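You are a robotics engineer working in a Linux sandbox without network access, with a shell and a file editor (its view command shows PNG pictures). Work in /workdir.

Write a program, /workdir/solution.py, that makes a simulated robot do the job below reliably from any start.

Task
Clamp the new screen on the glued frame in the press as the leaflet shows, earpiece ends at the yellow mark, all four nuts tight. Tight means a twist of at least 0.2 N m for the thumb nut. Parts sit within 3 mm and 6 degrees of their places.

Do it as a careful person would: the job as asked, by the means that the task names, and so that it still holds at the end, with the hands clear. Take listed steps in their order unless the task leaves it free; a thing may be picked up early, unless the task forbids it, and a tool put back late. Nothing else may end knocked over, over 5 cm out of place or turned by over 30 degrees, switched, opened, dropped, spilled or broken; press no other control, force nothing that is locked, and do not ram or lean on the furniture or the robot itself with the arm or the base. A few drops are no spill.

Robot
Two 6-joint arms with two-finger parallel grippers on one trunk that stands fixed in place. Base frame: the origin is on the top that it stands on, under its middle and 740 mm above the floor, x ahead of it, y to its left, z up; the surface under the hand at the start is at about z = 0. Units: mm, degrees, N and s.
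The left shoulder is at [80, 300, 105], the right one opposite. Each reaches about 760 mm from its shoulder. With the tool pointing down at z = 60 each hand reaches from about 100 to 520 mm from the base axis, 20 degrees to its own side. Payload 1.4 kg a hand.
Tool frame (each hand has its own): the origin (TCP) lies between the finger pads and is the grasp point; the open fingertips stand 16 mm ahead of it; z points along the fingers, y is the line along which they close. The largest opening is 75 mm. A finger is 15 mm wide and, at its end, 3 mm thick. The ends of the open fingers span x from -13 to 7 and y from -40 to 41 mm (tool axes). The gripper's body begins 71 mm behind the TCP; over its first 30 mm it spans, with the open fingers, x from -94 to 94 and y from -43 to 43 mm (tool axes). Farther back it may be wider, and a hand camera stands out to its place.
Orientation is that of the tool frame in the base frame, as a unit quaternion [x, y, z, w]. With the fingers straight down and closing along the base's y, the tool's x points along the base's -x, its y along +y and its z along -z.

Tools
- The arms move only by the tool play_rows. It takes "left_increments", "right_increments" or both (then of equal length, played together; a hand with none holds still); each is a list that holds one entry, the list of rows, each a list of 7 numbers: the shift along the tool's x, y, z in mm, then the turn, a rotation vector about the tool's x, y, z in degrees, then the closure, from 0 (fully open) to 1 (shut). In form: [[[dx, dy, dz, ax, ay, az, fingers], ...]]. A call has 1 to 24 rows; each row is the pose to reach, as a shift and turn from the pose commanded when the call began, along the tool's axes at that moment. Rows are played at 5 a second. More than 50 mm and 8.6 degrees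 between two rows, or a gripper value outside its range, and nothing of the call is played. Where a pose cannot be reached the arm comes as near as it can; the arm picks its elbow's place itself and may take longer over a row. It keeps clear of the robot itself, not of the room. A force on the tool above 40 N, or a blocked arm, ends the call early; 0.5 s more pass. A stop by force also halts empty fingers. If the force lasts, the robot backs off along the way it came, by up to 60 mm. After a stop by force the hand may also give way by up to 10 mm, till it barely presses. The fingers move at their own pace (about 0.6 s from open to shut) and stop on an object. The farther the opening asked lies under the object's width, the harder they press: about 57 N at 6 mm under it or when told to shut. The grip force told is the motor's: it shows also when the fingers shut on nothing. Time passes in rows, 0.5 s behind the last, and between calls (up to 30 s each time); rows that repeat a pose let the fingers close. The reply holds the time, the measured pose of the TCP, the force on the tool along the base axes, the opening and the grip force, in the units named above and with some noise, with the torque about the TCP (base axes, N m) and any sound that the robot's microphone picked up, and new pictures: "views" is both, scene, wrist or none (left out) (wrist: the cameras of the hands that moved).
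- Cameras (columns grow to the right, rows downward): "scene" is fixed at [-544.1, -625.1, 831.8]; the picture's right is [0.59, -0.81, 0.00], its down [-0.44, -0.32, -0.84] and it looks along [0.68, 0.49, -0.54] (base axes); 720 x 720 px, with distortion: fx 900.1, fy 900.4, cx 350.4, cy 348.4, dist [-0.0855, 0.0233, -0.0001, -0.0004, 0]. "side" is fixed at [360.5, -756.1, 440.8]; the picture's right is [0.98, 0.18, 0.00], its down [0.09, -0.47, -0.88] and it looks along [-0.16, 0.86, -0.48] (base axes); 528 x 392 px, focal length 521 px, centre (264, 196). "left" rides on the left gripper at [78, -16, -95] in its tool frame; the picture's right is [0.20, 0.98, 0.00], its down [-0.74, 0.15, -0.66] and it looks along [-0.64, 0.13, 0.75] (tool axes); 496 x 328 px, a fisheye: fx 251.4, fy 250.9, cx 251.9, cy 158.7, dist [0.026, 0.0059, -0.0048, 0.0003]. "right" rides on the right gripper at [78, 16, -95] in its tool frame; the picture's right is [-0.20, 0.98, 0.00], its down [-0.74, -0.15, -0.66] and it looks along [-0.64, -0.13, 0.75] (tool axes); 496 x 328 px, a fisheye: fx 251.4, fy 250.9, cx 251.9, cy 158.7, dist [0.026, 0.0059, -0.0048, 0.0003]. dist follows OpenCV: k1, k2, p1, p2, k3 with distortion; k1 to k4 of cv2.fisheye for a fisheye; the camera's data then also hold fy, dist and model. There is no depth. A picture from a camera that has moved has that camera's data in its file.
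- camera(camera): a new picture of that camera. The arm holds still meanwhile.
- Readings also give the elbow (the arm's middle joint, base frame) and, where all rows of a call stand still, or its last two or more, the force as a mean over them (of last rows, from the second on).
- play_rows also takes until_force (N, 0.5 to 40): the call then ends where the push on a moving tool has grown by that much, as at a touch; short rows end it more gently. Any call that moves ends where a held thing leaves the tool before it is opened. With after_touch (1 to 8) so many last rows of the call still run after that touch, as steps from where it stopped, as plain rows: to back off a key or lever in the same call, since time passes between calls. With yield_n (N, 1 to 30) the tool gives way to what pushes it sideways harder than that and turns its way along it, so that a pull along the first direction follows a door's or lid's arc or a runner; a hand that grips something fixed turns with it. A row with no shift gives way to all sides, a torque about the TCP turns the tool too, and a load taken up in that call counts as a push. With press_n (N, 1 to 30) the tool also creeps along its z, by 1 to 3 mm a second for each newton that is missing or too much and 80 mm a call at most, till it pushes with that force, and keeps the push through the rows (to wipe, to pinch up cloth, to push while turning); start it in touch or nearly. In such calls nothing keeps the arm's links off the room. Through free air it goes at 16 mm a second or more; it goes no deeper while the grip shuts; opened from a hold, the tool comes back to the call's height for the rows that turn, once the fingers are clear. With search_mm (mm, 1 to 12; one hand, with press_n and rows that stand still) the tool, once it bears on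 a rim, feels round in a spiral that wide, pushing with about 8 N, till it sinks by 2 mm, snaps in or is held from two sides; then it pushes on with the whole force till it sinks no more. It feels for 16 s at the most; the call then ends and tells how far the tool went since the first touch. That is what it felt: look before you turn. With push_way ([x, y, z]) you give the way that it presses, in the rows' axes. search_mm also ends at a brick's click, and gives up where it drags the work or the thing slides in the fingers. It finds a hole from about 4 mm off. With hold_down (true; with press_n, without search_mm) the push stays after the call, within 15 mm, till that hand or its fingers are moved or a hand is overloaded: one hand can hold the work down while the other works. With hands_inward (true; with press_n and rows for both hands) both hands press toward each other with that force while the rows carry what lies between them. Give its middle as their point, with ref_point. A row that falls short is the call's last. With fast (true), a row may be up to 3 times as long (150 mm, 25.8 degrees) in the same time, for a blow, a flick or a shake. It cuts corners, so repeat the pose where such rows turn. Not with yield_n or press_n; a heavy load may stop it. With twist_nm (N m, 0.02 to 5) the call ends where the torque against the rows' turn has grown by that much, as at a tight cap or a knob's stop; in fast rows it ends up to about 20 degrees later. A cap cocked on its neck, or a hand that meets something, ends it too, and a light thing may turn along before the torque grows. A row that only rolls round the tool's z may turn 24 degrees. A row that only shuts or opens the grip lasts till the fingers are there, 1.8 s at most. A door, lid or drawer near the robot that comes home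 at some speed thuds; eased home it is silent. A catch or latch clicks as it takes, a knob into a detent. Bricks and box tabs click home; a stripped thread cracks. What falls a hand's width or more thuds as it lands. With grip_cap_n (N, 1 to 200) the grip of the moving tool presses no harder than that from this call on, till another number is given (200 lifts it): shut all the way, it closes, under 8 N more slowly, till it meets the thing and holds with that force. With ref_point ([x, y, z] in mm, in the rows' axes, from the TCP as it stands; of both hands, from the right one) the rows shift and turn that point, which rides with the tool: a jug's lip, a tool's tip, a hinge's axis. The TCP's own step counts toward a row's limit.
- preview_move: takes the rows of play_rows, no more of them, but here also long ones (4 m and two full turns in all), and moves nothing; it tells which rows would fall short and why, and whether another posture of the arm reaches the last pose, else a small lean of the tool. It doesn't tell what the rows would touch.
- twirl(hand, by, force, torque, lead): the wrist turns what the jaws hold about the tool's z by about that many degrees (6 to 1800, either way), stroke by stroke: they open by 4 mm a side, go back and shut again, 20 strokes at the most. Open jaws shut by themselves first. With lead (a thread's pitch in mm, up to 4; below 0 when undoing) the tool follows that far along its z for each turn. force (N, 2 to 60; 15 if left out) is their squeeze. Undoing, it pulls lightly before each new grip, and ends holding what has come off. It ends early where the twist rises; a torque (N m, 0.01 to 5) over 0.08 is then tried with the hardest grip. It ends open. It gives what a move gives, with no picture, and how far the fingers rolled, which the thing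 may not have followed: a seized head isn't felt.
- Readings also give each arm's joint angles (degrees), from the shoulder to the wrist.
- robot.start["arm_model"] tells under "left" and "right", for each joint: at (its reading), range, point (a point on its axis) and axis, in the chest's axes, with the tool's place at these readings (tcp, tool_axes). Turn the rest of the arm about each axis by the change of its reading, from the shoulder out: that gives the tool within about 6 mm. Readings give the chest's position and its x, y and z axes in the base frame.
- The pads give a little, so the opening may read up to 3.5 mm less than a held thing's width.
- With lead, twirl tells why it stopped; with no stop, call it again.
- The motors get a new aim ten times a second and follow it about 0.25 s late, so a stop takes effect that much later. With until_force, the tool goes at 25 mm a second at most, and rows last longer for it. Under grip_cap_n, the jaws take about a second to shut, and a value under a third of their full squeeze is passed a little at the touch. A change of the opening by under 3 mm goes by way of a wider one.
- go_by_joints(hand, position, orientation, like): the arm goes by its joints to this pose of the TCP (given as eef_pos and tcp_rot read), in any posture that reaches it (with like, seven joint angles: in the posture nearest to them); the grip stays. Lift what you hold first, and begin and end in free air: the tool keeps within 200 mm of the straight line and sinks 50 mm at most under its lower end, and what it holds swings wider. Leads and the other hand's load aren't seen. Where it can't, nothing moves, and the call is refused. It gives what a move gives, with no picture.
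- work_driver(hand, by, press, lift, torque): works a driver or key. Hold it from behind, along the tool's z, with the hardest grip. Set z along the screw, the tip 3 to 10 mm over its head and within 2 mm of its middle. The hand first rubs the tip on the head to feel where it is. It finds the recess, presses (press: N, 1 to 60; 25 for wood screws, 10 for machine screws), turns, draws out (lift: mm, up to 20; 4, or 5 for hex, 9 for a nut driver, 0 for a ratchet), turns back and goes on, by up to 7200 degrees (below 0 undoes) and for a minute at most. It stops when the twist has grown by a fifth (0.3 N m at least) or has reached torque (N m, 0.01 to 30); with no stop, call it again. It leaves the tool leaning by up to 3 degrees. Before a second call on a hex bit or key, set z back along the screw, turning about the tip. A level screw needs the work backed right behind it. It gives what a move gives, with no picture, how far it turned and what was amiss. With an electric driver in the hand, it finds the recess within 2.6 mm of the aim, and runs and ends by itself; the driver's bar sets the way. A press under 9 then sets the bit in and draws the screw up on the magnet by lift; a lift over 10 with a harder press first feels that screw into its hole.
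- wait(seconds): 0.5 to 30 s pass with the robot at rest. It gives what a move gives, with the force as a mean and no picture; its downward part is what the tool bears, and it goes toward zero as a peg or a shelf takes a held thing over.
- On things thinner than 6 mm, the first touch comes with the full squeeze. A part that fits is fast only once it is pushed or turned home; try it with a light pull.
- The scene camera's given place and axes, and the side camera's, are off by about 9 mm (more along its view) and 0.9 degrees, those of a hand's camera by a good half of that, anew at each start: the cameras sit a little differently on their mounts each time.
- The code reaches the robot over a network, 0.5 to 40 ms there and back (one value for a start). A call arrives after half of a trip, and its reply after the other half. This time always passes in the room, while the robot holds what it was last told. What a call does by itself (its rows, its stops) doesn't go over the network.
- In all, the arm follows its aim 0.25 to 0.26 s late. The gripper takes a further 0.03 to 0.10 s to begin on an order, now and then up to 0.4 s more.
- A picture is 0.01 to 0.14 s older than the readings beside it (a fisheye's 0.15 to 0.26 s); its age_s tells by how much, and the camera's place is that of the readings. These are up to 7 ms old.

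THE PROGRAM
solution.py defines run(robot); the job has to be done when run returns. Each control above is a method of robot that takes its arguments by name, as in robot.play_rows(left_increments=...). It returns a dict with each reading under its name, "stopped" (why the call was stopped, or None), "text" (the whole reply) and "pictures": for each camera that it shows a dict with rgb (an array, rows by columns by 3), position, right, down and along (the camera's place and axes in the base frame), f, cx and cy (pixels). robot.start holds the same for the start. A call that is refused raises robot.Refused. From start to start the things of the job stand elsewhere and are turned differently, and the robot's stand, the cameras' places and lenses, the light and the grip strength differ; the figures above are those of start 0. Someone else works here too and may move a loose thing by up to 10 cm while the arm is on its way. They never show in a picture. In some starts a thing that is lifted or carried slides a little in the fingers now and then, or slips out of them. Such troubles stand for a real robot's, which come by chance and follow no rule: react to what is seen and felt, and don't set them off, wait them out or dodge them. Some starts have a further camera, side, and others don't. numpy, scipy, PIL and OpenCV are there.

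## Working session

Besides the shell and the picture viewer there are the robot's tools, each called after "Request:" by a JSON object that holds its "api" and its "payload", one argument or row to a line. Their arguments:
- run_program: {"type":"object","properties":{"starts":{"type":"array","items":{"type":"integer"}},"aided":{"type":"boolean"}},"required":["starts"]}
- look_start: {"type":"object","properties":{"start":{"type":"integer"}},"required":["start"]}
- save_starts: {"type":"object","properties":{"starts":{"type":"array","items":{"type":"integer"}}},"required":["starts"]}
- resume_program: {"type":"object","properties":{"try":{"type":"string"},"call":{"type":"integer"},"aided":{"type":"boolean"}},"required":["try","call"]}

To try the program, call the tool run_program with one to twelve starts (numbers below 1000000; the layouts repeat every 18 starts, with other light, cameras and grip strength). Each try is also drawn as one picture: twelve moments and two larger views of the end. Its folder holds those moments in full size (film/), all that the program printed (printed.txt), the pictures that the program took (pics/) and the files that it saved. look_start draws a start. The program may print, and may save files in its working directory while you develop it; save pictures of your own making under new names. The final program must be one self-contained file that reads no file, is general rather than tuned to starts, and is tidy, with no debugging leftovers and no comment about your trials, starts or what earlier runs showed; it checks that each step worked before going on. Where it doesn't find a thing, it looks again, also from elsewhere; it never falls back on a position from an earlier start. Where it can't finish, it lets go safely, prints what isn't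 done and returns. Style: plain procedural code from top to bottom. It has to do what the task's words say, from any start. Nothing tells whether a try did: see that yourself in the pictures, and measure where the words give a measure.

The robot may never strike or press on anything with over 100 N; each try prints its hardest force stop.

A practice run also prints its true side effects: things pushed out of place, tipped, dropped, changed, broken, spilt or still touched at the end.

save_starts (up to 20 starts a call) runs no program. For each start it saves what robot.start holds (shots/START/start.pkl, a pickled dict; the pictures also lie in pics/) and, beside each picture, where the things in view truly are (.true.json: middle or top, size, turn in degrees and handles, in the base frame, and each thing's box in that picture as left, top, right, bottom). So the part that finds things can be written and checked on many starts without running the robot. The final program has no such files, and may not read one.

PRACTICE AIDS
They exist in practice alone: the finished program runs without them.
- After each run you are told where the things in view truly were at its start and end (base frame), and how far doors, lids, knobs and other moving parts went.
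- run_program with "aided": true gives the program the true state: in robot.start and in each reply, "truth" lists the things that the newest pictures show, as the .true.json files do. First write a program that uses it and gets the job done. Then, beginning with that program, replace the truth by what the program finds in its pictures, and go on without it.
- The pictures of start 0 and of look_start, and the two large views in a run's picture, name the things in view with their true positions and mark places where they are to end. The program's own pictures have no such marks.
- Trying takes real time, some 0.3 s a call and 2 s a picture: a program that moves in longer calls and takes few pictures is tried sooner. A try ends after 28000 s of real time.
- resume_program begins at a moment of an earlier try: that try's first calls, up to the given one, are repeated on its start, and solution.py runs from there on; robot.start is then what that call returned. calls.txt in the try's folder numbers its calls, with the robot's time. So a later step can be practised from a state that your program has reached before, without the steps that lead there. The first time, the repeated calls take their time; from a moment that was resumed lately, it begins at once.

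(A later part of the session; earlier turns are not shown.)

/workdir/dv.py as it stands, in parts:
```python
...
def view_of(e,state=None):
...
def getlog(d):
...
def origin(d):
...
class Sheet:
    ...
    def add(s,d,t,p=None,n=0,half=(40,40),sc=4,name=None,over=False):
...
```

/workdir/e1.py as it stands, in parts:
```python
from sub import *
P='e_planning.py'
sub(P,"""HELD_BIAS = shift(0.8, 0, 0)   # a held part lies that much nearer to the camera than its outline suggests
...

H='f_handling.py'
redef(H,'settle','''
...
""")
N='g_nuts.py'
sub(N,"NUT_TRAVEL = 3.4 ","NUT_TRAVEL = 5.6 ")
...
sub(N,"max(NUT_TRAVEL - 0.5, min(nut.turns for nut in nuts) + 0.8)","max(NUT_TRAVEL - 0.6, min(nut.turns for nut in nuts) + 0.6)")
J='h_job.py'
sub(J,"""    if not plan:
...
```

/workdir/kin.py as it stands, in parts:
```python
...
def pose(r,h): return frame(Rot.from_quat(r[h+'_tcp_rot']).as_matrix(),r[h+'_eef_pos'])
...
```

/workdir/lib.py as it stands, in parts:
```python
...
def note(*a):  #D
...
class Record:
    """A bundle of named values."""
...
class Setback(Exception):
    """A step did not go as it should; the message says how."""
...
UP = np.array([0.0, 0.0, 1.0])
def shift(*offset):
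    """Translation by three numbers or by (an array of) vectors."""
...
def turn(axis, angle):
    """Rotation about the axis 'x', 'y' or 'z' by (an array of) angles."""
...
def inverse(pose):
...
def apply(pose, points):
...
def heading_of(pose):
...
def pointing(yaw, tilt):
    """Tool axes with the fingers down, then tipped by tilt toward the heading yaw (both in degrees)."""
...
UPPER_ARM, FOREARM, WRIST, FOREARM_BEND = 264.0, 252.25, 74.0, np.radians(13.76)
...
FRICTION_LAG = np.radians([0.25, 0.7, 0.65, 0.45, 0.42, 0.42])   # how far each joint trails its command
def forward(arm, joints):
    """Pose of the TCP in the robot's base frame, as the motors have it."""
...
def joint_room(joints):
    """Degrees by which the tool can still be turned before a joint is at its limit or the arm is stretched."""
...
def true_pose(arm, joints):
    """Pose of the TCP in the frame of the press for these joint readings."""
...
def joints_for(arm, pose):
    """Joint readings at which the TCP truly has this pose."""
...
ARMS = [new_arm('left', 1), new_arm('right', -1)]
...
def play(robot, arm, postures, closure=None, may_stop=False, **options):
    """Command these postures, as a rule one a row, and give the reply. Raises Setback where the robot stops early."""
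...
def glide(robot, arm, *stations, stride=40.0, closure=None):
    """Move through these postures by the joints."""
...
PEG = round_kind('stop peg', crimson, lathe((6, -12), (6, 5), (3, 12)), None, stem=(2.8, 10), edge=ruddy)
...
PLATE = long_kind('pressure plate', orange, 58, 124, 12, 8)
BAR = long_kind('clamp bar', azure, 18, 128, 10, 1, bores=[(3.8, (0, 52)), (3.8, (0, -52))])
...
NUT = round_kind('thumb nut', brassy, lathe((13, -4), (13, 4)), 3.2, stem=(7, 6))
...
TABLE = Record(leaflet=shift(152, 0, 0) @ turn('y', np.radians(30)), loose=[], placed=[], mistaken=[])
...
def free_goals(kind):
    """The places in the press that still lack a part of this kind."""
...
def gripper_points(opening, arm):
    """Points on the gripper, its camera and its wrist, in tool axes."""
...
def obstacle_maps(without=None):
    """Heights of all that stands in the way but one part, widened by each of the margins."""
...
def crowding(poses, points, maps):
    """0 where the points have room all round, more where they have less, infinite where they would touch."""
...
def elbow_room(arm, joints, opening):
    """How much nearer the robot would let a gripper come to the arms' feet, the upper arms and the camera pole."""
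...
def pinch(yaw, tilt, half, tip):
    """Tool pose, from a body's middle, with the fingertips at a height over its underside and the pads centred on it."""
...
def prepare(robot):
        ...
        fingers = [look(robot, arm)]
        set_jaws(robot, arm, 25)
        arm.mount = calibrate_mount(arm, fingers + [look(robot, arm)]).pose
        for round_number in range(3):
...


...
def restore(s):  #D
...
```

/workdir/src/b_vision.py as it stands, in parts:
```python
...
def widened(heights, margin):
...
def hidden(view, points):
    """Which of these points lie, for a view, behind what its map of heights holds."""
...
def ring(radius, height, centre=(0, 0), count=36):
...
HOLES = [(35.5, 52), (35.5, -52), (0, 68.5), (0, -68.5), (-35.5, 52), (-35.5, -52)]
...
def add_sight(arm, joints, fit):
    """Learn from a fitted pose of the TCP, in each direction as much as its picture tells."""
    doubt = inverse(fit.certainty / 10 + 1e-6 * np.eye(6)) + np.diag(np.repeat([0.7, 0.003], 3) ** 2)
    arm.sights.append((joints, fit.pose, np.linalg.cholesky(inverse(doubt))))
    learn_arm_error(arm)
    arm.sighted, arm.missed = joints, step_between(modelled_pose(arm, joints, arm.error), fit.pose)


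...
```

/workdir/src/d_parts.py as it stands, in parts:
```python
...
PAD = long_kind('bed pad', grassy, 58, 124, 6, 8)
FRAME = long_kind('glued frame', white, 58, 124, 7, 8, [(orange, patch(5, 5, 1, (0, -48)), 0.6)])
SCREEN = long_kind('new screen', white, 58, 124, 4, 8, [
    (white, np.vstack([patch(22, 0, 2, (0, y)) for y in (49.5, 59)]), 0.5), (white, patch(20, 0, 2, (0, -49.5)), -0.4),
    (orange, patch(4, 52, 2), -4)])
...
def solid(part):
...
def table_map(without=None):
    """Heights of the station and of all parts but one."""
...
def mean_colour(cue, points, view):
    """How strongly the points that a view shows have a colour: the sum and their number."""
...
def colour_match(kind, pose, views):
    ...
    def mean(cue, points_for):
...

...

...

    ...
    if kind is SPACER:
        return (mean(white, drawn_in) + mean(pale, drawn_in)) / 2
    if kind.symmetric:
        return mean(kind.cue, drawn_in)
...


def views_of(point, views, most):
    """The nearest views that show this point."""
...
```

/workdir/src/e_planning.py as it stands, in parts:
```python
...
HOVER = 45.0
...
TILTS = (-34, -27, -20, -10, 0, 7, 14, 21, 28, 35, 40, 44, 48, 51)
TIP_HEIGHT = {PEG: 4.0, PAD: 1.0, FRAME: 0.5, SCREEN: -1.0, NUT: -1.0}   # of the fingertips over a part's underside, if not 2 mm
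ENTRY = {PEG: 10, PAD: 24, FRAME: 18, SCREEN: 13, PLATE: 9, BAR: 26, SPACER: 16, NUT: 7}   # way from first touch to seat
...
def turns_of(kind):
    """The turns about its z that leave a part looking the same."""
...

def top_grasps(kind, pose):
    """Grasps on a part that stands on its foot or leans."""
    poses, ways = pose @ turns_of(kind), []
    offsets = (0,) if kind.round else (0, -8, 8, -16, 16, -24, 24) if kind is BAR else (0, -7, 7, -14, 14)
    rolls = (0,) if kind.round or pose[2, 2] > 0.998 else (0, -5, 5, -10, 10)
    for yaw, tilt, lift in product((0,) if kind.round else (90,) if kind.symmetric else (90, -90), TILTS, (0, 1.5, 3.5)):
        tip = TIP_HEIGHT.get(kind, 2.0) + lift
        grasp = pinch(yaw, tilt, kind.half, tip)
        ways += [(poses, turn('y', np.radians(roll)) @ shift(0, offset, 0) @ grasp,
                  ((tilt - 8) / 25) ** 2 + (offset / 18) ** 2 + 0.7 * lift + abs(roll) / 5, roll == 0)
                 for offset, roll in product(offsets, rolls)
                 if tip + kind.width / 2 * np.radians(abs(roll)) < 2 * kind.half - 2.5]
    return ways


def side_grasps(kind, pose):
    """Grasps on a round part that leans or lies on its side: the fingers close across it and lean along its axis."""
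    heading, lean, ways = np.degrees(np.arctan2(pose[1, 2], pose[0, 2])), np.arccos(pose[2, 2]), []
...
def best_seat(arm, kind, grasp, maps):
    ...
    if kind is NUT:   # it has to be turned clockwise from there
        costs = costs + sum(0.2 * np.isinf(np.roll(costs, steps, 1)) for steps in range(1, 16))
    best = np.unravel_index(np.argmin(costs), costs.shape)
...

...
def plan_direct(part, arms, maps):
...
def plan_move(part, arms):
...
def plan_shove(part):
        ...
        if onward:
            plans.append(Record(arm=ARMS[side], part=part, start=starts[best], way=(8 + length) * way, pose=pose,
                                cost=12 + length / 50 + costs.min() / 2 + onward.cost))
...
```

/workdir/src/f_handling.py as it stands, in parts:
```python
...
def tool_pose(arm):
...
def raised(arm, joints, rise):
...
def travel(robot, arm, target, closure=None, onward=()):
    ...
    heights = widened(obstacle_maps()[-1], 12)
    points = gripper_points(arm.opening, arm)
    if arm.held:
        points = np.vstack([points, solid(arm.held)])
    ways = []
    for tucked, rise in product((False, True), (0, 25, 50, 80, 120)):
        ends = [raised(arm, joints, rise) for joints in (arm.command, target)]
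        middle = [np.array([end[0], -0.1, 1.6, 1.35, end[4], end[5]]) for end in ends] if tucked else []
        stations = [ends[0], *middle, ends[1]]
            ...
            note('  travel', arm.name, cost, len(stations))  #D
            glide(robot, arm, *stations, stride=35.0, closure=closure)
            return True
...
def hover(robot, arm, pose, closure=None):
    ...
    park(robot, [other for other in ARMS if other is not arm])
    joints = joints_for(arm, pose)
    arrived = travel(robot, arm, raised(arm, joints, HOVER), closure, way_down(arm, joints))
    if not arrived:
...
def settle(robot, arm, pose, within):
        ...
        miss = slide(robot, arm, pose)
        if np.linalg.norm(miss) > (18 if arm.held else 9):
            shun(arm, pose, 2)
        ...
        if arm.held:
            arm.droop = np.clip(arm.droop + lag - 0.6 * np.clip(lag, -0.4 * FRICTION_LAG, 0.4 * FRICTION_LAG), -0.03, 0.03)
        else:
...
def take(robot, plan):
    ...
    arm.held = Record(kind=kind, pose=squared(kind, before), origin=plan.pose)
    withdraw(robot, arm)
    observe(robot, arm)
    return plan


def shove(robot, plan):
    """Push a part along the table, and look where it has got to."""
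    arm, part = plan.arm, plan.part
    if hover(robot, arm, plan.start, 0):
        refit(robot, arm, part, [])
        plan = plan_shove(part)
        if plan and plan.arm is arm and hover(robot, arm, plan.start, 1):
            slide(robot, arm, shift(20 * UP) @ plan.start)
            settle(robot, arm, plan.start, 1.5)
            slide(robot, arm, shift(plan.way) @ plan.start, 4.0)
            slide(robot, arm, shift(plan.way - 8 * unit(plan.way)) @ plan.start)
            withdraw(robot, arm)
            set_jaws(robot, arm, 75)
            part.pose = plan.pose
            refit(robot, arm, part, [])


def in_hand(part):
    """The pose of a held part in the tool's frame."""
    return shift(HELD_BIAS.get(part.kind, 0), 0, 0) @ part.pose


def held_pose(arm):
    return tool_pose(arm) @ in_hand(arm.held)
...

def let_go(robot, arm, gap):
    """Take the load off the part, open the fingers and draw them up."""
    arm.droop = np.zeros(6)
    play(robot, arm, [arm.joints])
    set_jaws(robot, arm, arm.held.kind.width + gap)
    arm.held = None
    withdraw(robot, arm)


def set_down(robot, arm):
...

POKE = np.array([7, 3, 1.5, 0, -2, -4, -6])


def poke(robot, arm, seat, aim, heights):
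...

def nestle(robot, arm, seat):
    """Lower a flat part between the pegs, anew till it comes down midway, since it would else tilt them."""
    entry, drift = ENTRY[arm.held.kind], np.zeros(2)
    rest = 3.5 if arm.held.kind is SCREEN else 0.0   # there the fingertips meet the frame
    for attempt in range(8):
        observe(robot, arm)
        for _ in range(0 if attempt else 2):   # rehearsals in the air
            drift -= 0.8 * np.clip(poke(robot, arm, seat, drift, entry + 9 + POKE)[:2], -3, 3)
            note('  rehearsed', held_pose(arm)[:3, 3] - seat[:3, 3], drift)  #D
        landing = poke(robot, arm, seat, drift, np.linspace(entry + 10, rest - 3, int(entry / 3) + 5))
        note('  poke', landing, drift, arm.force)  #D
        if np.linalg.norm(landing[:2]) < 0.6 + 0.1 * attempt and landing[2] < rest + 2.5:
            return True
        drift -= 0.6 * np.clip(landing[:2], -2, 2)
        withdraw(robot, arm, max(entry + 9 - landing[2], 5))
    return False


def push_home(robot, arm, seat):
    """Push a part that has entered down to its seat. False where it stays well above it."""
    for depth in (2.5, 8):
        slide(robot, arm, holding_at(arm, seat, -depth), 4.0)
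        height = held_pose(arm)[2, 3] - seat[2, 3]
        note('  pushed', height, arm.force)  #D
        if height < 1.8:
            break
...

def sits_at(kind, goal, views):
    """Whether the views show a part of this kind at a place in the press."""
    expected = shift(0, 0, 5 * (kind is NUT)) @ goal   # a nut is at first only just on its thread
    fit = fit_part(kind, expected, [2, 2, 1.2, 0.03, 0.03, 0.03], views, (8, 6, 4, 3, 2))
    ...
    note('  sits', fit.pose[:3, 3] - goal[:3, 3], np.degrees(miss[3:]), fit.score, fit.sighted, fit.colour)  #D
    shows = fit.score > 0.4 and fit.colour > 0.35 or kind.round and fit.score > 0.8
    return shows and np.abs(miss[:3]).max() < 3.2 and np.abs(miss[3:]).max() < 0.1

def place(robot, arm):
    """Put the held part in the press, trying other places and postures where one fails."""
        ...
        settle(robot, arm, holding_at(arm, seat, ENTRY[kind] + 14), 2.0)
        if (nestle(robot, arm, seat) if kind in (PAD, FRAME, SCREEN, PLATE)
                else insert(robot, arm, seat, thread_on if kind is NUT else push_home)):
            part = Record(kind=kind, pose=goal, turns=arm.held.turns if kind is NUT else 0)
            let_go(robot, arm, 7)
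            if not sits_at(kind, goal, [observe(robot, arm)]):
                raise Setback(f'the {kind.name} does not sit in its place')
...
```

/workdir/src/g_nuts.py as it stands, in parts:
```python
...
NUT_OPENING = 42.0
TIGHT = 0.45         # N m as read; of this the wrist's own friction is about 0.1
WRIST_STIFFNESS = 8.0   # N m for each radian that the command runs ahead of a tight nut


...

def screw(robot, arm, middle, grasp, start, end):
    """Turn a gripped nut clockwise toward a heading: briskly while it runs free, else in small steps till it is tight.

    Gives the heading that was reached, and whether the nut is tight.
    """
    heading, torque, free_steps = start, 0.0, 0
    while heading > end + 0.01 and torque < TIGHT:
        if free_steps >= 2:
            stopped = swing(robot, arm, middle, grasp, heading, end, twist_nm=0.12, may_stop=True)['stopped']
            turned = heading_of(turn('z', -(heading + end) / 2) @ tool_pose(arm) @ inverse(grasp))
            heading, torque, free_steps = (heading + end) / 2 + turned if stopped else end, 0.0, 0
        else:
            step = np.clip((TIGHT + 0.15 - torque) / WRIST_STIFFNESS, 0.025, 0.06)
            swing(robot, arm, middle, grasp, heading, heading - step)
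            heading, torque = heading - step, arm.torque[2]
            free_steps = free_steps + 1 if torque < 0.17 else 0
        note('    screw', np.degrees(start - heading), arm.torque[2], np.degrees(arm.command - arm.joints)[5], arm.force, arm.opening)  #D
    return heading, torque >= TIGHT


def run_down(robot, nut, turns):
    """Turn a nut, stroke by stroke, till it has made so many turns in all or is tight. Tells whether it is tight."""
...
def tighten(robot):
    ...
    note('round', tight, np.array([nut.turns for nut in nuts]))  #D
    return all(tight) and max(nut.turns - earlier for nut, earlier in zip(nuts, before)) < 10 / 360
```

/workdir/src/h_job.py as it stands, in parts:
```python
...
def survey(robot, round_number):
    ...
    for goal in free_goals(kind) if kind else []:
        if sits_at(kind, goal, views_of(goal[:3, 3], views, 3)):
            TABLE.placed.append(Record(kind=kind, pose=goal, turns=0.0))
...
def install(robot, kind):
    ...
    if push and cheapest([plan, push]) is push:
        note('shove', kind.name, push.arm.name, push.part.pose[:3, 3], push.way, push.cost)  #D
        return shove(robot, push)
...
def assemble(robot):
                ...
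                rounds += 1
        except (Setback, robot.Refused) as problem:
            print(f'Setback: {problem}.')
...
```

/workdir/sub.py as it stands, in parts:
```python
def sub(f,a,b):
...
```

View /workdir/runs/020_start14/film.png

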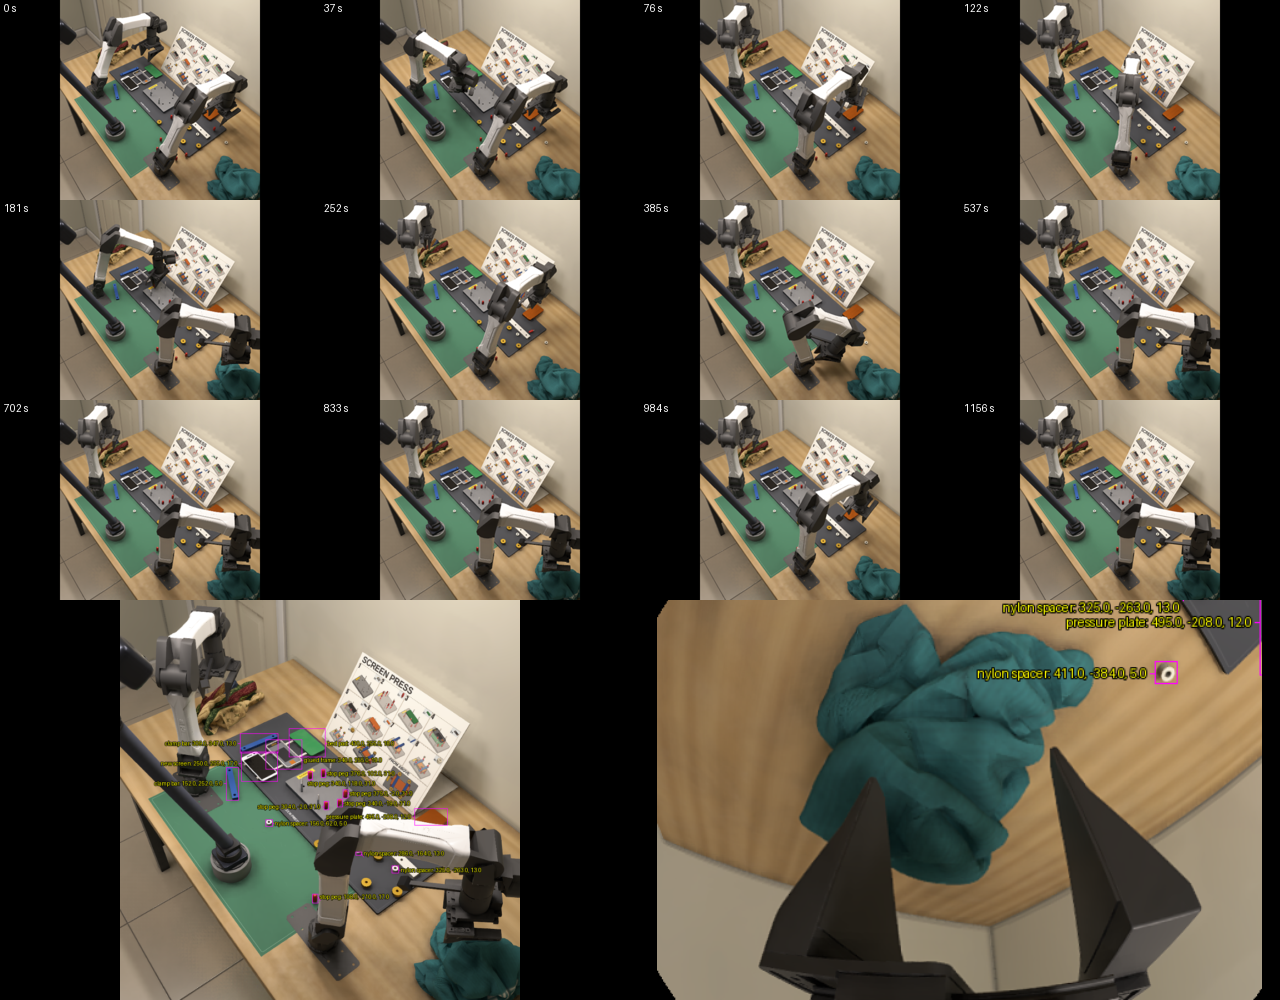

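```bash
cd /workdir && export OMP_NUM_THREADS=1 && cat > t91.py <<'E'
from t55 import *
st('020_start14',236)
p=[p for p in TABLE.loose if p.kind is PEG][0]
for a in ARMS: a.shunned=[]
maps=obstacle_maps(p)
def parts(arm,joints,opening):
    balls = np.array([[x, side * (opening / 2 + y), z, radius] for x, y, z, radius in ((-6, -3, -9, 46), (-12, 1, -62, 58)) for side in (-1, 1)]
                     + [[81, -19 * arm.side, -117, 44], [-59, 0, -74, 76], [-44, 0, -225, 60]])
    placed = apply(forward(arm, joints), balls[:, :3])
    gaps = [np.linalg.norm(np.maximum(np.abs(placed - [60, y, 0]) - [13, 84, 46], 0), axis=2) for y in (-300, 300)]
    shoulder = shift(60, 300 * arm.side, 0) @ turn('z', joints[:, 0]) @ shift(20, 0, 105) @ turn('y', joints[:, 1])
    for rod, length, radius in ((shoulder, UPPER_ARM, 20), (shift(74, -314 * arm.side, 105), UPPER_ARM, 20),(shift(31, 0, 0) @ turn('y', -0.46), 450, 12)):
        local = apply(inverse(rod), placed)
        gaps.append(np.linalg.norm(local - np.clip(local[..., 2:], 0, length) * UP, axis=2) - radius)
    g=(np.array(gaps)-balls[:,3])[:,0]; return np.round(g.min()),np.unravel_index(g.argmin(),g.shape)
for arm in ARMS:
  for tilt in ((44,51) if arm.side>0 else (-34,-20,0,21,44)):
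    s=''
    for yaw in range(0,360,15):
        T=(p.pose@turn('z',np.radians(yaw))@pinch(0,tilt,PEG.half,7.5))[None]; q=joints_for(arm,T)
        if joint_room(q)[0]>0: g,k=parts(arm,q,22); s+=f" {yaw}:r{joint_room(q)[0]:.0f},e{g:.0f}({k[0]}{k[1]}),c{crowding(T,gripper_points(22,arm),maps)[0]}"
    print(arm.name,tilt,s)
  print(forward(arm,joints_for(arm,p.pose@pointing(270 if arm.side>0 else 60,30)))[:3,3], np.degrees(arm.error[:10]))
E
python t91.py
```

```text
left 44  195:r2,e-17(00),c0.0 210:r12,e-19(00),c0.0 225:r21,e-21(00),c0.0 240:r28,e-23(00),c0.0 255:r33,e-26(00),c0.0 270:r34,e-27(00),c0.0 285:r34,e-29(00),c0.0 300:r31,e-29(00),c0.0 315:r25,e-30(00),c0.0 330:r17,e-30(00),c0.0 345:r8,e-30(00),c0.0
left 51  195:r3,e-16(00),c0.7 210:r15,e-18(00),c0.7 225:r26,e-20(00),c0.7 240:r34,e-23(00),c0.0 255:r39,e-25(00),c0.0 270:r42,e-27(00),c0.0 285:r41,e-29(00),c0.0 300:r37,e-30(00),c0.0 315:r30,e-31(00),c0.0 330:r21,e-32(00),c0.0 345:r9,e-32(00),c0.0
[  93.41 -222.93   35.29] [ 0.43 -0.01  1.06  2.09  0.25  2.45  0.43 -0.56  0.49 -0.35]
right -34  0:r17,e-6(00),c0.7 15:r15,e-7(01),c0.7 30:r14,e-8(01),c0.7 45:r14,e-9(01),c0.7 60:r13,e-10(01),c0.0 75:r14,e-11(01),c0.0 90:r15,e-12(01),c0.0 105:r16,e-11(01),c0.0 120:r18,e-11(01),cinf 135:r19,e-14(03),cinf 150:r21,e-29(05),c0.0 165:r21,e-44(05),c0.0 180:r13,e-53(05),cinf 195:r2,e-56(05),cinf 255:r3,e-54(05),cinf 270:r10,e-39(25),cinf 285:r14,e-27(25),cinf 300:r19,e-18(00),c0.7 315:r21,e-16(00),c0.7 330:r20,e-13(00),c0.7 345:r19,e-10(00),c0.7
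right -20  0:r20,e-5(00),c0.0 15:r20,e-5(01),c0.0 30:r19,e-7(01),c0.0 45:r19,e-8(01),c0.0 60:r19,e-15(24),c0.0 75:r19,e-19(24),c0.0 90:r19,e-15(24),c0.7 105:r20,e-13(01),c0.0 120:r21,e-13(01),c0.0 135:r21,e-12(01),c0.0 150:r21,e-21(05),c0.0 165:r20,e-32(05),c0.0 180:r18,e-37(05),c2.7 195:r14,e-44(25),cinf 210:r9,e-59(25),cinf 225:r3,e-67(25),cinf 255:r4,e-66(25),cinf 270:r10,e-57(25),cinf 285:r15,e-40(25),cinf 300:r18,e-22(25),c0.7 315:r20,e-14(00),c0.0 330:r21,e-11(00),c0.0 345:r21,e-8(00),c0.0
right 0  0:r23,e-6(00),c0.0 15:r24,e-7(01),c0.0 30:r25,e-9(01),c0.0 45:r25,e-21(24),cinf 60:r25,e-40(24),cinf 75:r25,e-44(24),cinf 90:r25,e-26(24),cinf 105:r24,e-14(01),c0.0 120:r23,e-14(01),c0.0 135:r22,e-13(01),c0.0 150:r20,e-11(01),c0.0 165:r18,e-18(25),c0.0 180:r15,e-33(25),cinf 195:r1,e-47(25),cinf 285:r8,e-44(25),cinf 300:r16,e-29(25),c0.7 315:r18,e-15(25),c0.0 330:r20,e-12(00),c0.0 345:r22,e-9(00),c0.0
right 21  0:r21,e-17(22),c2.7 15:r22,e-17(22),c2.7 30:r21,e-16(22),c0.0 45:r20,e-19(24),cinf 60:r20,e-44(24),cinf 75:r21,e-39(24),cinf 90:r21,e-17(23),cinf 105:r22,e-17(23),c2.7 120:r20,e-16(23),c0.7 135:r17,e-14(01),c0.0 150:r13,e-13(01),c0.0 315:r4,e-14(25),c0.0 330:r15,e-11(22),c0.0 345:r18,e-15(22),c0.0
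right 44  0:r3,e-17(22),cinf 15:r10,e-21(22),cinf 30:r11,e-22(22),cinf 45:r7,e-23(22),cinf 75:r12,e-28(04),cinf 90:r10,e-23(23),cinf 105:r9,e-21(23),cinf
[ 112.1  -217.07   17.99] [-1.    0.58 -0.12 -2.22 -0.89  0.27  0.36 -0.06  0.24 -0.32]
```

```bash
cd /workdir && export OMP_NUM_THREADS=1 && cp -r src old/src_ctx8 && cat > ed1.py <<'E'
from sub import *
# crash
sub('b_vision.py','''    doubt = inverse(fit.certainty / 10 + 1e-6 * np.eye(6)) + np.diag(np.repeat([0.7, 0.003], 3) ** 2)
    arm.sights.append((joints, fit.pose, np.linalg.cholesky(inverse(doubt))))
''','''    least = np.repeat([0.7, 0.003], 3)   # the doubt that is left at best
    values, axes = np.linalg.eigh(least[:, None] * fit.certainty * least / 10)
    values = np.maximum(values, 0)
    arm.sights.append((joints, fit.pose, axes * np.sqrt(values / (1 + values)) / least[:, None]))
''')
sub('h_job.py','except (Setback, robot.Refused) as problem:','except (Setback, robot.Refused, np.linalg.LinAlgError) as problem:')
# sag
sub('f_handling.py','''    points = gripper_points(arm.opening, arm)
    if arm.held:
        points = np.vstack([points, solid(arm.held)])
    ways = []
    for tucked, rise in product((False, True), (0, 25, 50, 80, 120)):
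        ends = [raised(arm, joints, rise) for joints in (arm.command, target)]
''','''    points, droop, ways = gripper_points(arm.opening, arm), np.zeros(6), []
    if arm.held:
        points, droop = np.vstack([points, solid(arm.held)]), arm.droop
    for tucked, rise in product((False, True), (0, 25, 50, 80, 120)):
        ends = [raised(arm, joints, rise) for joints in (arm.command - droop, target)]
''')
sub('f_handling.py','glide(robot, arm, *stations, stride=35.0, closure=closure)','glide(robot, arm, *np.add(stations, droop), stride=35.0, closure=closure)')
sub('f_handling.py','(18 if arm.held else 9)','(25 if arm.held else 9)')
sub('f_handling.py','np.clip(lag, -0.4 * FRICTION_LAG, 0.4 * FRICTION_LAG), -0.03, 0.03)','np.clip(lag, -0.4 * FRICTION_LAG, 0.4 * FRICTION_LAG), -0.05, 0.05)')
sub('f_handling.py','''    withdraw(robot, arm)
    observe(robot, arm)
    return plan
''','''    lifted = true_pose(arm, raised(arm, arm.joints, HOVER))
    withdraw(robot, arm)
    if tool_pose(arm)[2, 3] < lifted[2, 3] - 6:   # it is heavy enough to bend the arm
        settle(robot, arm, lifted, 4.0)
    observe(robot, arm)
    return plan
''')
redef('f_handling.py','shove','''
def shove(robot, plan):
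    """Push a part along the table, and look where it has got to."""
    arm, part = plan.arm, plan.part
    if hover(robot, arm, plan.start, 0):
        refit(robot, arm, part, [])
        plan = plan_shove(part)
        if plan and plan.arm is arm and hover(robot, arm, plan.start, 1):
            slide(robot, arm, shift(20 * UP) @ plan.start)
            settle(robot, arm, plan.start, 1.5)
            goal, beyond = shift((8 + plan.length) * plan.way) @ plan.start, 0.0
            for _ in range(3):   # the arm gives, so aim farther by what it fell short
                short = slide(robot, arm, shift(beyond * plan.way) @ goal, 4.0) @ plan.way - beyond
                note('  shoved', short, beyond, arm.force)  #D
                if short < 4:
                    break
                beyond += min(short, 20)
            slide(robot, arm, shift(-(short + 8) * plan.way) @ goal)
            withdraw(robot, arm)
            set_jaws(robot, arm, 75)
            part.pose = shift((plan.length - short) * plan.way) @ part.pose
            refit(robot, arm, part, [])
''')
sub('e_planning.py','start=starts[best], way=(8 + length) * way, pose=pose,','start=starts[best], way=way, length=length,')
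sub('h_job.py','push.way, push.cost)','push.way * push.length, push.cost)')
redef('f_handling.py','let_go','''
def let_go(robot, arm, gap):
    """Take the load off a part that rests on something, open the fingers and draw them up."""
    if arm.held.kind not in GUIDED:
        play(robot, arm, [arm.joints])
    set_jaws(robot, arm, arm.held.kind.width + gap)
    arm.held, arm.droop = None, np.zeros(6)
    withdraw(robot, arm)
''')
sub('f_handling.py','''POKE = np.array([7, 3, 1.5, 0, -2, -4, -6])
''','''POKE = np.array([7, 3, 1.5, 0, -2, -4, -6])
GUIDED = (PAD, FRAME, SCREEN)   # these are let go between the tips of the pegs; pushed down, they would lever pegs out
''')
redef('f_handling.py','nestle','''
def nestle(robot, arm, seat):
    """Bring a flat part down midway between the pegs. False where it does not get there."""
    entry, drift = ENTRY[arm.held.kind], np.zeros(3)
    rest, beyond = (entry - 5, 0) if arm.held.kind in GUIDED else (0, 3)

    def miss(height, depth):
        heights = height + drift[2] + np.append(POKE + 6, -np.arange(2, depth + 1, 2)) + depth
        return poke(robot, arm, seat, drift[:2], heights) - height * UP

    for attempt in range(4):
        observe(robot, arm)
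        for height in (entry + 4, entry + 2, entry + 2)[attempt > 0:]:   # rehearsals in the air
            off = miss(height, 0)
            drift -= 0.8 * np.clip(off, -3, 3)
            note('  rehearsed', off, drift)  #D
            if height < entry + 3 and np.linalg.norm(off * [1, 1, 0.4]) < 0.7:
                break
        off = miss(rest - beyond, 2 * beyond) - beyond * UP
        note('  nestled', off, drift, arm.force)  #D
        if off[2] < 2.5 and (np.linalg.norm(off[:2]) < 1.3 + 0.2 * attempt or off[2] + rest < entry - 7):
            return True
        withdraw(robot, arm, 12)
    return False
''')
sub('f_handling.py','''def sits_at(kind, goal, views):
    """Whether the views show a part of this kind at a place in the press."""
''','''def sits_at(kind, goal, views, unseen):
    """Whether the views show a part of this kind at a place in the press; unseen is the answer where that is hidden."""
''')
sub('f_handling.py','''    shows = fit.score > 0.4''','''    if fit.sighted < 20:
        return unseen
    shows = fit.score > 0.4''')
sub('h_job.py','sits_at(kind, goal, views_of(goal[:3, 3], views, 3))','sits_at(kind, goal, views_of(goal[:3, 3], views, 3), False)')
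sub('f_handling.py','sits_at(kind, goal, [observe(robot, arm)])','sits_at(kind, goal, [observe(robot, arm)], True)')
sub('d_parts.py','''        return (mean(white, drawn_in) + mean(pale, drawn_in)) / 2
''','''        return max((mean(white, drawn_in) + mean(pale, drawn_in)) / 2, 0.6 * mean(white, lambda view: kind.marks[0][1]))
''')
# nuts
sub('g_nuts.py','''TIGHT = 0.45         # N m as read; of this the wrist's own friction is about 0.1
WRIST_STIFFNESS = 8.0   # N m for each radian that the command runs ahead of a tight nut
''','''TIGHT = 0.42         # N m as read; of this the wrist's own friction is up to 0.1
''')
redef('g_nuts.py','screw','''
def screw(robot, arm, middle, grasp, start, end):
    """Turn a gripped nut clockwise toward a heading: briskly while it runs free, else in small steps till it is tight.

    Gives the heading that was reached, and whether the nut is tight.
    """
    heading, torques = start, []
    while heading > end + 0.01:
        if len(torques) >= 2 and max(torques[-2:]) < 0.15:
            stopped = swing(robot, arm, middle, grasp, heading, end, twist_nm=0.12, may_stop=True)['stopped']
            turned = heading_of(turn('z', -(heading + end) / 2) @ tool_pose(arm) @ inverse(grasp))
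            heading, torques = (heading + end) / 2 + turned if stopped else end, []
        else:
            step = 0.1 if torques and 0.15 < torques[-1] < TIGHT - 0.1 else 0.05
            swing(robot, arm, middle, grasp, heading, heading - step)
            heading, torques = heading - step, torques + [arm.torque[2]]
        note('    screw', np.degrees(start - heading), arm.torque[2], np.degrees(arm.command - arm.joints)[5], arm.force, arm.opening)  #D
        if torques and (torques[-1] > TIGHT + 0.15 or sum(torques[-3:]) > 3 * TIGHT):   # a single reading is noisy
            return heading, True
    return heading, False
''')
sub('g_nuts.py','< 10 / 360','< 25 / 360')
sub('e_planning.py','''        costs = costs + sum(0.2 * np.isinf(np.roll(costs, steps, 1)) for steps in range(1, 16))''','''        costs = costs + sum((1 if steps < 6 else 0.2) * np.isinf(np.roll(costs, steps, 1)) for steps in range(1, 16))''')
E
python ed1.py && python build.py && python names.py; cat t60.py; cat > t92.py <<'E'
from dv import *
import sys
pts=np.vstack([ring(r,48,count=12) for r in (1.5,3,4.5)])
for n in (1,6,8,11,13,16,10,9,0,15,4):
    d=f'020_start{n}'; L,P=getlog(d); out=[]; prev=None
    for e in P:
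        k=len(e['state']['placed'])
        if 6<=k<=12 and not e['held'] and prev and prev['held']:
            arm,v=view_of(e); v.heights=widened(table_map(),1.5)
            r=[mean_colour(crimson,pts+[*h,0],v) for h in HOLES]
            out.append(f"{k}:"+' '.join('-' if c<24 else f'{s/c*100:.0f}' for s,c in r))
        prev=e
    print(n,' | '.join(out))
E
python t92.py
```

```text
UNDEFINED STATE run
unused ['LIMIT']
# finder regression against truth on the surveyed layouts
from off import *
import sys
D=pickle.load(open('v/survey.pkl','rb')); L0=TABLE.leaflet; R={}
for s,(arms,V,tr,O) in D.items():
    lib.ARMS[:]=arms; TABLE.leaflet=L0; TABLE.loose=[]; TABLE.placed=[]; find_leaflet(V); find_parts(V)
    R[s]=(TABLE.leaflet,[(KINDS.index(p.kind),p.pose,p.merit) for p in TABLE.loose]); bad=[]
    for t in tr:
        k=[k for k in KINDS if t['name'].startswith(k.name)]
        if not k: continue
        c=[p for p in TABLE.loose if p.kind is k[0]]; p=min(c,key=lambda p:np.linalg.norm(p.pose[:2,3]-t['c'][:2])); d=np.linalg.norm(p.pose[:2,3]-t['c'][:2]); tl=np.degrees(np.arccos(abs(p.pose[2,2]))); tt=min(t['tilt'],180-t['tilt'])
        if d>7 or abs(tl-tt)>10: bad.append((k[0].name[-5:],t['c'].round().astype(int).tolist(),round(d),round(tl),tt,round(p.score,2)))
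    print(s,[sum(p.kind is k for p in TABLE.loose) for k in KINDS],[min([round(float(p.score),2) for p in TABLE.loose if p.kind is k]+[9]) for k in (PEG,SPACER,NUT)],str(bad).replace('np.float64',''))
if len(sys.argv)>1: pickle.dump(R,open('v/found.pkl','wb'))
1 6:84 80 64 89 81 - | 7:76 74 - 96 70 87 | 8:85 78 - 86 80 80 | 9:48 74 46 - 63 - | 10:62 76 78 72 71 71 | 11:- 62 46 80 - 84 | 12:- - 67 86 - -
6 6:80 77 70 87 81 - | 7:76 68 68 82 75 78 | 8:86 80 - 92 88 - | 9:- - - - - - | 9:50 61 63 - 63 - | 10:83 74 56 82 86 88 | 11:75 - 83 85 80 - | 12:- - 60 86 - -
8 6:82 78 78 94 82 - | 7:78 70 - 94 71 - | 8:88 85 - 95 86 - | 9:- - - - - - | 9:83 81 - 49 76 - | 10:61 79 85 76 73 92 | 11:- 64 38 74 - 84 | 12:- 65 39 83 - 85
11 6:71 55 68 77 65 - | 7:66 52 - 79 71 - | 8:73 51 - 76 71 - | 9:60 76 59 - 56 59 | 10:65 74 72 87 68 75 | 11:- 45 49 88 - 90 | 12:- - - 92 - - | 12:- - 77 87 79 -
13 6:74 76 - 91 72 - | 7:77 73 - 91 - - | 8:74 72 - 86 71 - | 9:58 70 70 - 66 - | 10:50 82 81 82 48 86 | 11:- - 40 79 - 89 | 12:- 80 - 82 - 74
16 6:67 63 49 64 72 - | 7:72 66 - 85 56 - | 8:- - - - - - | 8:67 84 - 62 34 81 | 9:45 81 49 - 0 - | 10:62 80 68 86 5 - | 11:- 67 76 80 - - | 12:82 - - - - -
10 6:73 56 - 72 - 75 | 7:- - - - - - | 7:75 71 - 95 - 82 | 8:75 56 - 93 - 76 | 9:62 72 2 - - 67 | 10:- - - - - -
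9 6:80 74 73 90 70 - | 7:81 81 35 93 79 - | 8:83 70 - 79 73 - | 9:55 68 76 - 56 - | 10:51 52 81 81 62 72 | 11:- 48 66 87 - 85 | 12:- - 73 83 - -
0 6:79 85 - 90 75 - | 7:76 81 - 84 - - | 8:76 74 - 83 - - | 9:57 65 66 - 58 - | 10:71 68 88 82 78 79 | 11:- - 37 85 - 94 | 12:- 82 - 93 - 86 | 12:- - 88 91 - -
15 6:80 77 - 88 82 - | 7:71 64 - 82 72 - | 8:80 76 - 86 84 - | 9:76 70 82 32 78 67 | 10:70 84 87 71 75 86 | 11:- 77 74 83 - 89 | 12:- - 54 72 - 83
4 6:73 72 55 88 72 - | 7:75 73 - 92 69 - | 8:85 80 - 91 89 92 | 9:62 66 73 - 62 - | 10:73 77 83 83 73 4 | 11:- - 45 81 - 2 | 12:- 79 59 79 - -
```

```bash
cd /workdir && export OMP_NUM_THREADS=1 && cat > ed2.py <<'E'
from sub import *
sub('f_handling.py','''def place(robot, arm):''','''def check_pegs(view):
    """Make sure that no peg has been levered out of its hole."""
    top = np.vstack([ring(radius, PEG.half, count=12) for radius in (1.5, 3, 4.5)])
    for peg in [part for part in TABLE.placed if part.kind is PEG]:
        red, count = mean_colour(crimson, apply(peg.pose, top), view)
        if count >= 24 and red < 0.13 * count:
            TABLE.placed.remove(peg)
    if free_goals(PEG):
        raise Setback('a stop peg has come out of its hole')


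def place(robot, arm):''')
sub('f_handling.py','''        if (nestle(robot, arm, seat) if kind in (PAD, FRAME, SCREEN, PLATE)
                else insert(robot, arm, seat, thread_on if kind is NUT else push_home)):
''','''        if nestle(robot, arm, seat) if kind in FLAT else insert(robot, arm, seat, thread_on if kind is NUT else push_home):
''')
sub('f_handling.py','''            if not sits_at(kind, goal, [observe(robot, arm)], True):
                raise Setback(f'the {kind.name} does not sit in its place')
            return TABLE.placed.append(part)
''','''            view = observe(robot, arm)
            if not sits_at(kind, goal, [view], True):
                raise Setback(f'the {kind.name} does not sit in its place')
            TABLE.placed.append(part)
            return check_pegs(view) if kind in FLAT else None
''')
sub('f_handling.py','''GUIDED = (PAD, FRAME, SCREEN)   # these''','''FLAT = (PAD, FRAME, SCREEN, PLATE)
GUIDED = FLAT[:3]   # these''')
redef('e_planning.py','top_grasps','''
def top_grasps(kind, pose):
    """Grasps on a part that stands on its foot or leans."""
    poses, ways = pose @ turns_of(kind), []
    offsets = (0,) if kind.round else (0, -8, 8, -16, 16, -24, 24) if kind is BAR else (0, -7, 7, -14, 14)
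    if kind is PEG and not free_goals(PAD):   # it has to go back in right beside the stack
        offsets = (-3, 3)
    rolls = (0,) if kind.round or pose[2, 2] > 0.998 else (0, -5, 5, -10, 10)
    for yaw, tilt, lift in product((90,) if kind.symmetric else (90, -90), TILTS, (0, 1.5, 3.5)):
        tip = TIP_HEIGHT.get(kind, 2.0) + lift
        grasp = pinch(yaw, tilt, kind.half, tip)
        ways += [(poses, turn('y', np.radians(roll)) @ shift(0, offset, 0) @ grasp,
                  ((tilt - 8) / 25) ** 2 + (offset / 18) ** 2 + 0.7 * lift + abs(roll) / 5, roll == 0)
                 for offset, roll in product(offsets, rolls)
                 if tip + kind.width / 2 * np.radians(abs(roll)) < 2 * kind.half - 2.5]
    return ways
''')
E
python ed2.py && python build.py && python names.py; cat > t93.py <<'E'
from t55 import *
import time
for d,n in (('020_start16',9),('020_start10',9),('020_start4',10)):
    L,P=getlog(d); e=[e for e in P if len(e['state']['placed'])==n][0]; restore(e['state'])
    tr=[x for x in L[:e['i']+30] if x.get('truth')]
    c=[np.array(t['centre'])-origin(d) for x in tr for t in x['truth'] if 'peg' in t['name'] and t['tilt']>60 and abs((np.array(t['centre'])-origin(d))[2]-30)<3]
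    y=[t['yaw'] for x in tr for t in x['truth'] if 'peg' in t['name'] and t['tilt']>60]
    print(d,c[-1],y[-1]); k=int(np.argmin(np.linalg.norm(np.array(HOLES)-c[-1][:2],axis=1)))
    TABLE.placed=[p for p in TABLE.placed if p.pose is not PEG.goals[k]]
    for a in ARMS: a.held=None
    for h in (0,90,180,270):
        p=Record(kind=PEG,pose=shift(c[-1])@turn('z',np.radians(h))@turn('y',np.pi/2)); TABLE.loose.append(p); t=time.time(); pl=plan_move(p,ARMS); TABLE.loose.pop()
        print('  lying',h,pl and (pl.arm.name,pl.direct,round(pl.cost,1)),round(time.time()-t))
    p=Record(kind=PEG,pose=shift(-100,0,30)); pl=plan_direct(p,ARMS,obstacle_maps()); print('  standing',pl and (pl.arm.name,pl.cost))
E
python t93.py; python t60.py
```

```text
UNDEFINED STATE run
unused ['LIMIT']
020_start16 [-46.  28.  30.] -1.0
  lying 0 ('right', False, np.float64(18.6)) 9
  lying 90 None 8
  lying 180 ('right', True, np.float64(7.0)) 0
  lying 270 None 8
  standing ('right', np.float64(4.752362424841506))
0 [6, 1, 1, 1, 1, 2, 4, 4] [0.78, 0.64, 0.65] []
2 [6, 1, 1, 1, 1, 2, 4, 4] [0.76, 0.67, 0.66] []
3 [6, 1, 1, 1, 1, 2, 4, 4] [0.68, 0.6, 0.66] []
4 [6, 1, 1, 1, 1, 2, 4, 4] [0.81, 0.59, 0.62] [('p peg', [-160, -101, 6], 7, 90, 90, (0.81))]
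5 [6, 1, 1, 1, 1, 2, 4, 4] [0.76, 0.63, 0.76] []
7 [6, 1, 1, 1, 1, 2, 4, 4] [0.88, 0.7, 0.63] []
9 [6, 1, 1, 1, 1, 2, 4, 4] [0.7, 0.63, 0.55] []
10 [6, 1, 1, 1, 1, 2, 4, 4] [0.88, 0.64, 0.54] [('p peg', [132, -157, 25], 9, 0, 0, (0.92))]
12 [6, 1, 1, 1, 1, 2, 4, 4] [0.86, 0.64, 0.72] []
14 [6, 1, 1, 1, 1, 2, 4, 4] [0.78, 0.7, 0.62] []
15 [6, 1, 1, 1, 1, 2, 4, 4] [0.8, 0.65, 0.71] []
17 [6, 1, 1, 1, 1, 2, 4, 4] [0.88, 0.61, 0.64] []Traceback (most recent call last):
  File "/workdir/t93.py", line 8, in <module>
    print(d,c[-1],y[-1]); k=int(np.argmin(np.linalg.norm(np.array(HOLES)-c[-1][:2],axis=1)))
            ~^^^^
IndexError: list index out of range
```

```bash
cd /workdir && export OMP_NUM_THREADS=1 && cat > ed3.py <<'E'
from sub import *
sub('f_handling.py','''    joints = joints_for(arm, pose)
    arrived =''','''    if closure is not None and closure > arm.closure + 0.1:   # open fingers need more room beside the robot's body
        play(robot, arm, [arm.command] * 3, closure)
    joints = joints_for(arm, pose)
    arrived =''')
sub('f_handling.py','''    if hover(robot, arm, plan.start, 0):
        refit(robot, arm, part, [])
        plan = plan_shove(part)
        if plan and plan.arm is arm and hover(robot, arm, plan.start, 1):''','''    if hover(robot, arm, plan.start, 1):
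        refit(robot, arm, part, [])
        plan = plan_shove(part)
        if plan and plan.arm is arm and hover(robot, arm, plan.start):''')
sub('f_handling.py','''            set_jaws(robot, arm, 75)
            part.pose =''','''            set_jaws(robot, arm, 25)
            part.pose =''')
E
python ed3.py && python build.py && cat > t94.py <<'E'
from t55 import *
st('020_start14',236)
p=[p for p in TABLE.loose if p.kind is PEG][0]
for a in ARMS: a.shunned=[]
pl=plan_shove(p); print(pl.arm.name,pl.way,pl.length,pl.cost,pl.start, elbow_room(pl.arm,joints_for(pl.arm,pl.start[None]),0))
E
python t94.py; python build.py dev MOST=10 && python names.py
```

```text
right [-0.71  0.71  0.  ] 75 20.92968618943281 [[  -0.75   -0.66   -0.02 -222.3 ]
 [  -0.58    0.67   -0.47 -272.12]
 [   0.32   -0.34   -0.88   19.08]
 [   0.      0.      0.      1.  ]] [8.76]
UNDEFINED STATE run
unused ['MOST']
```

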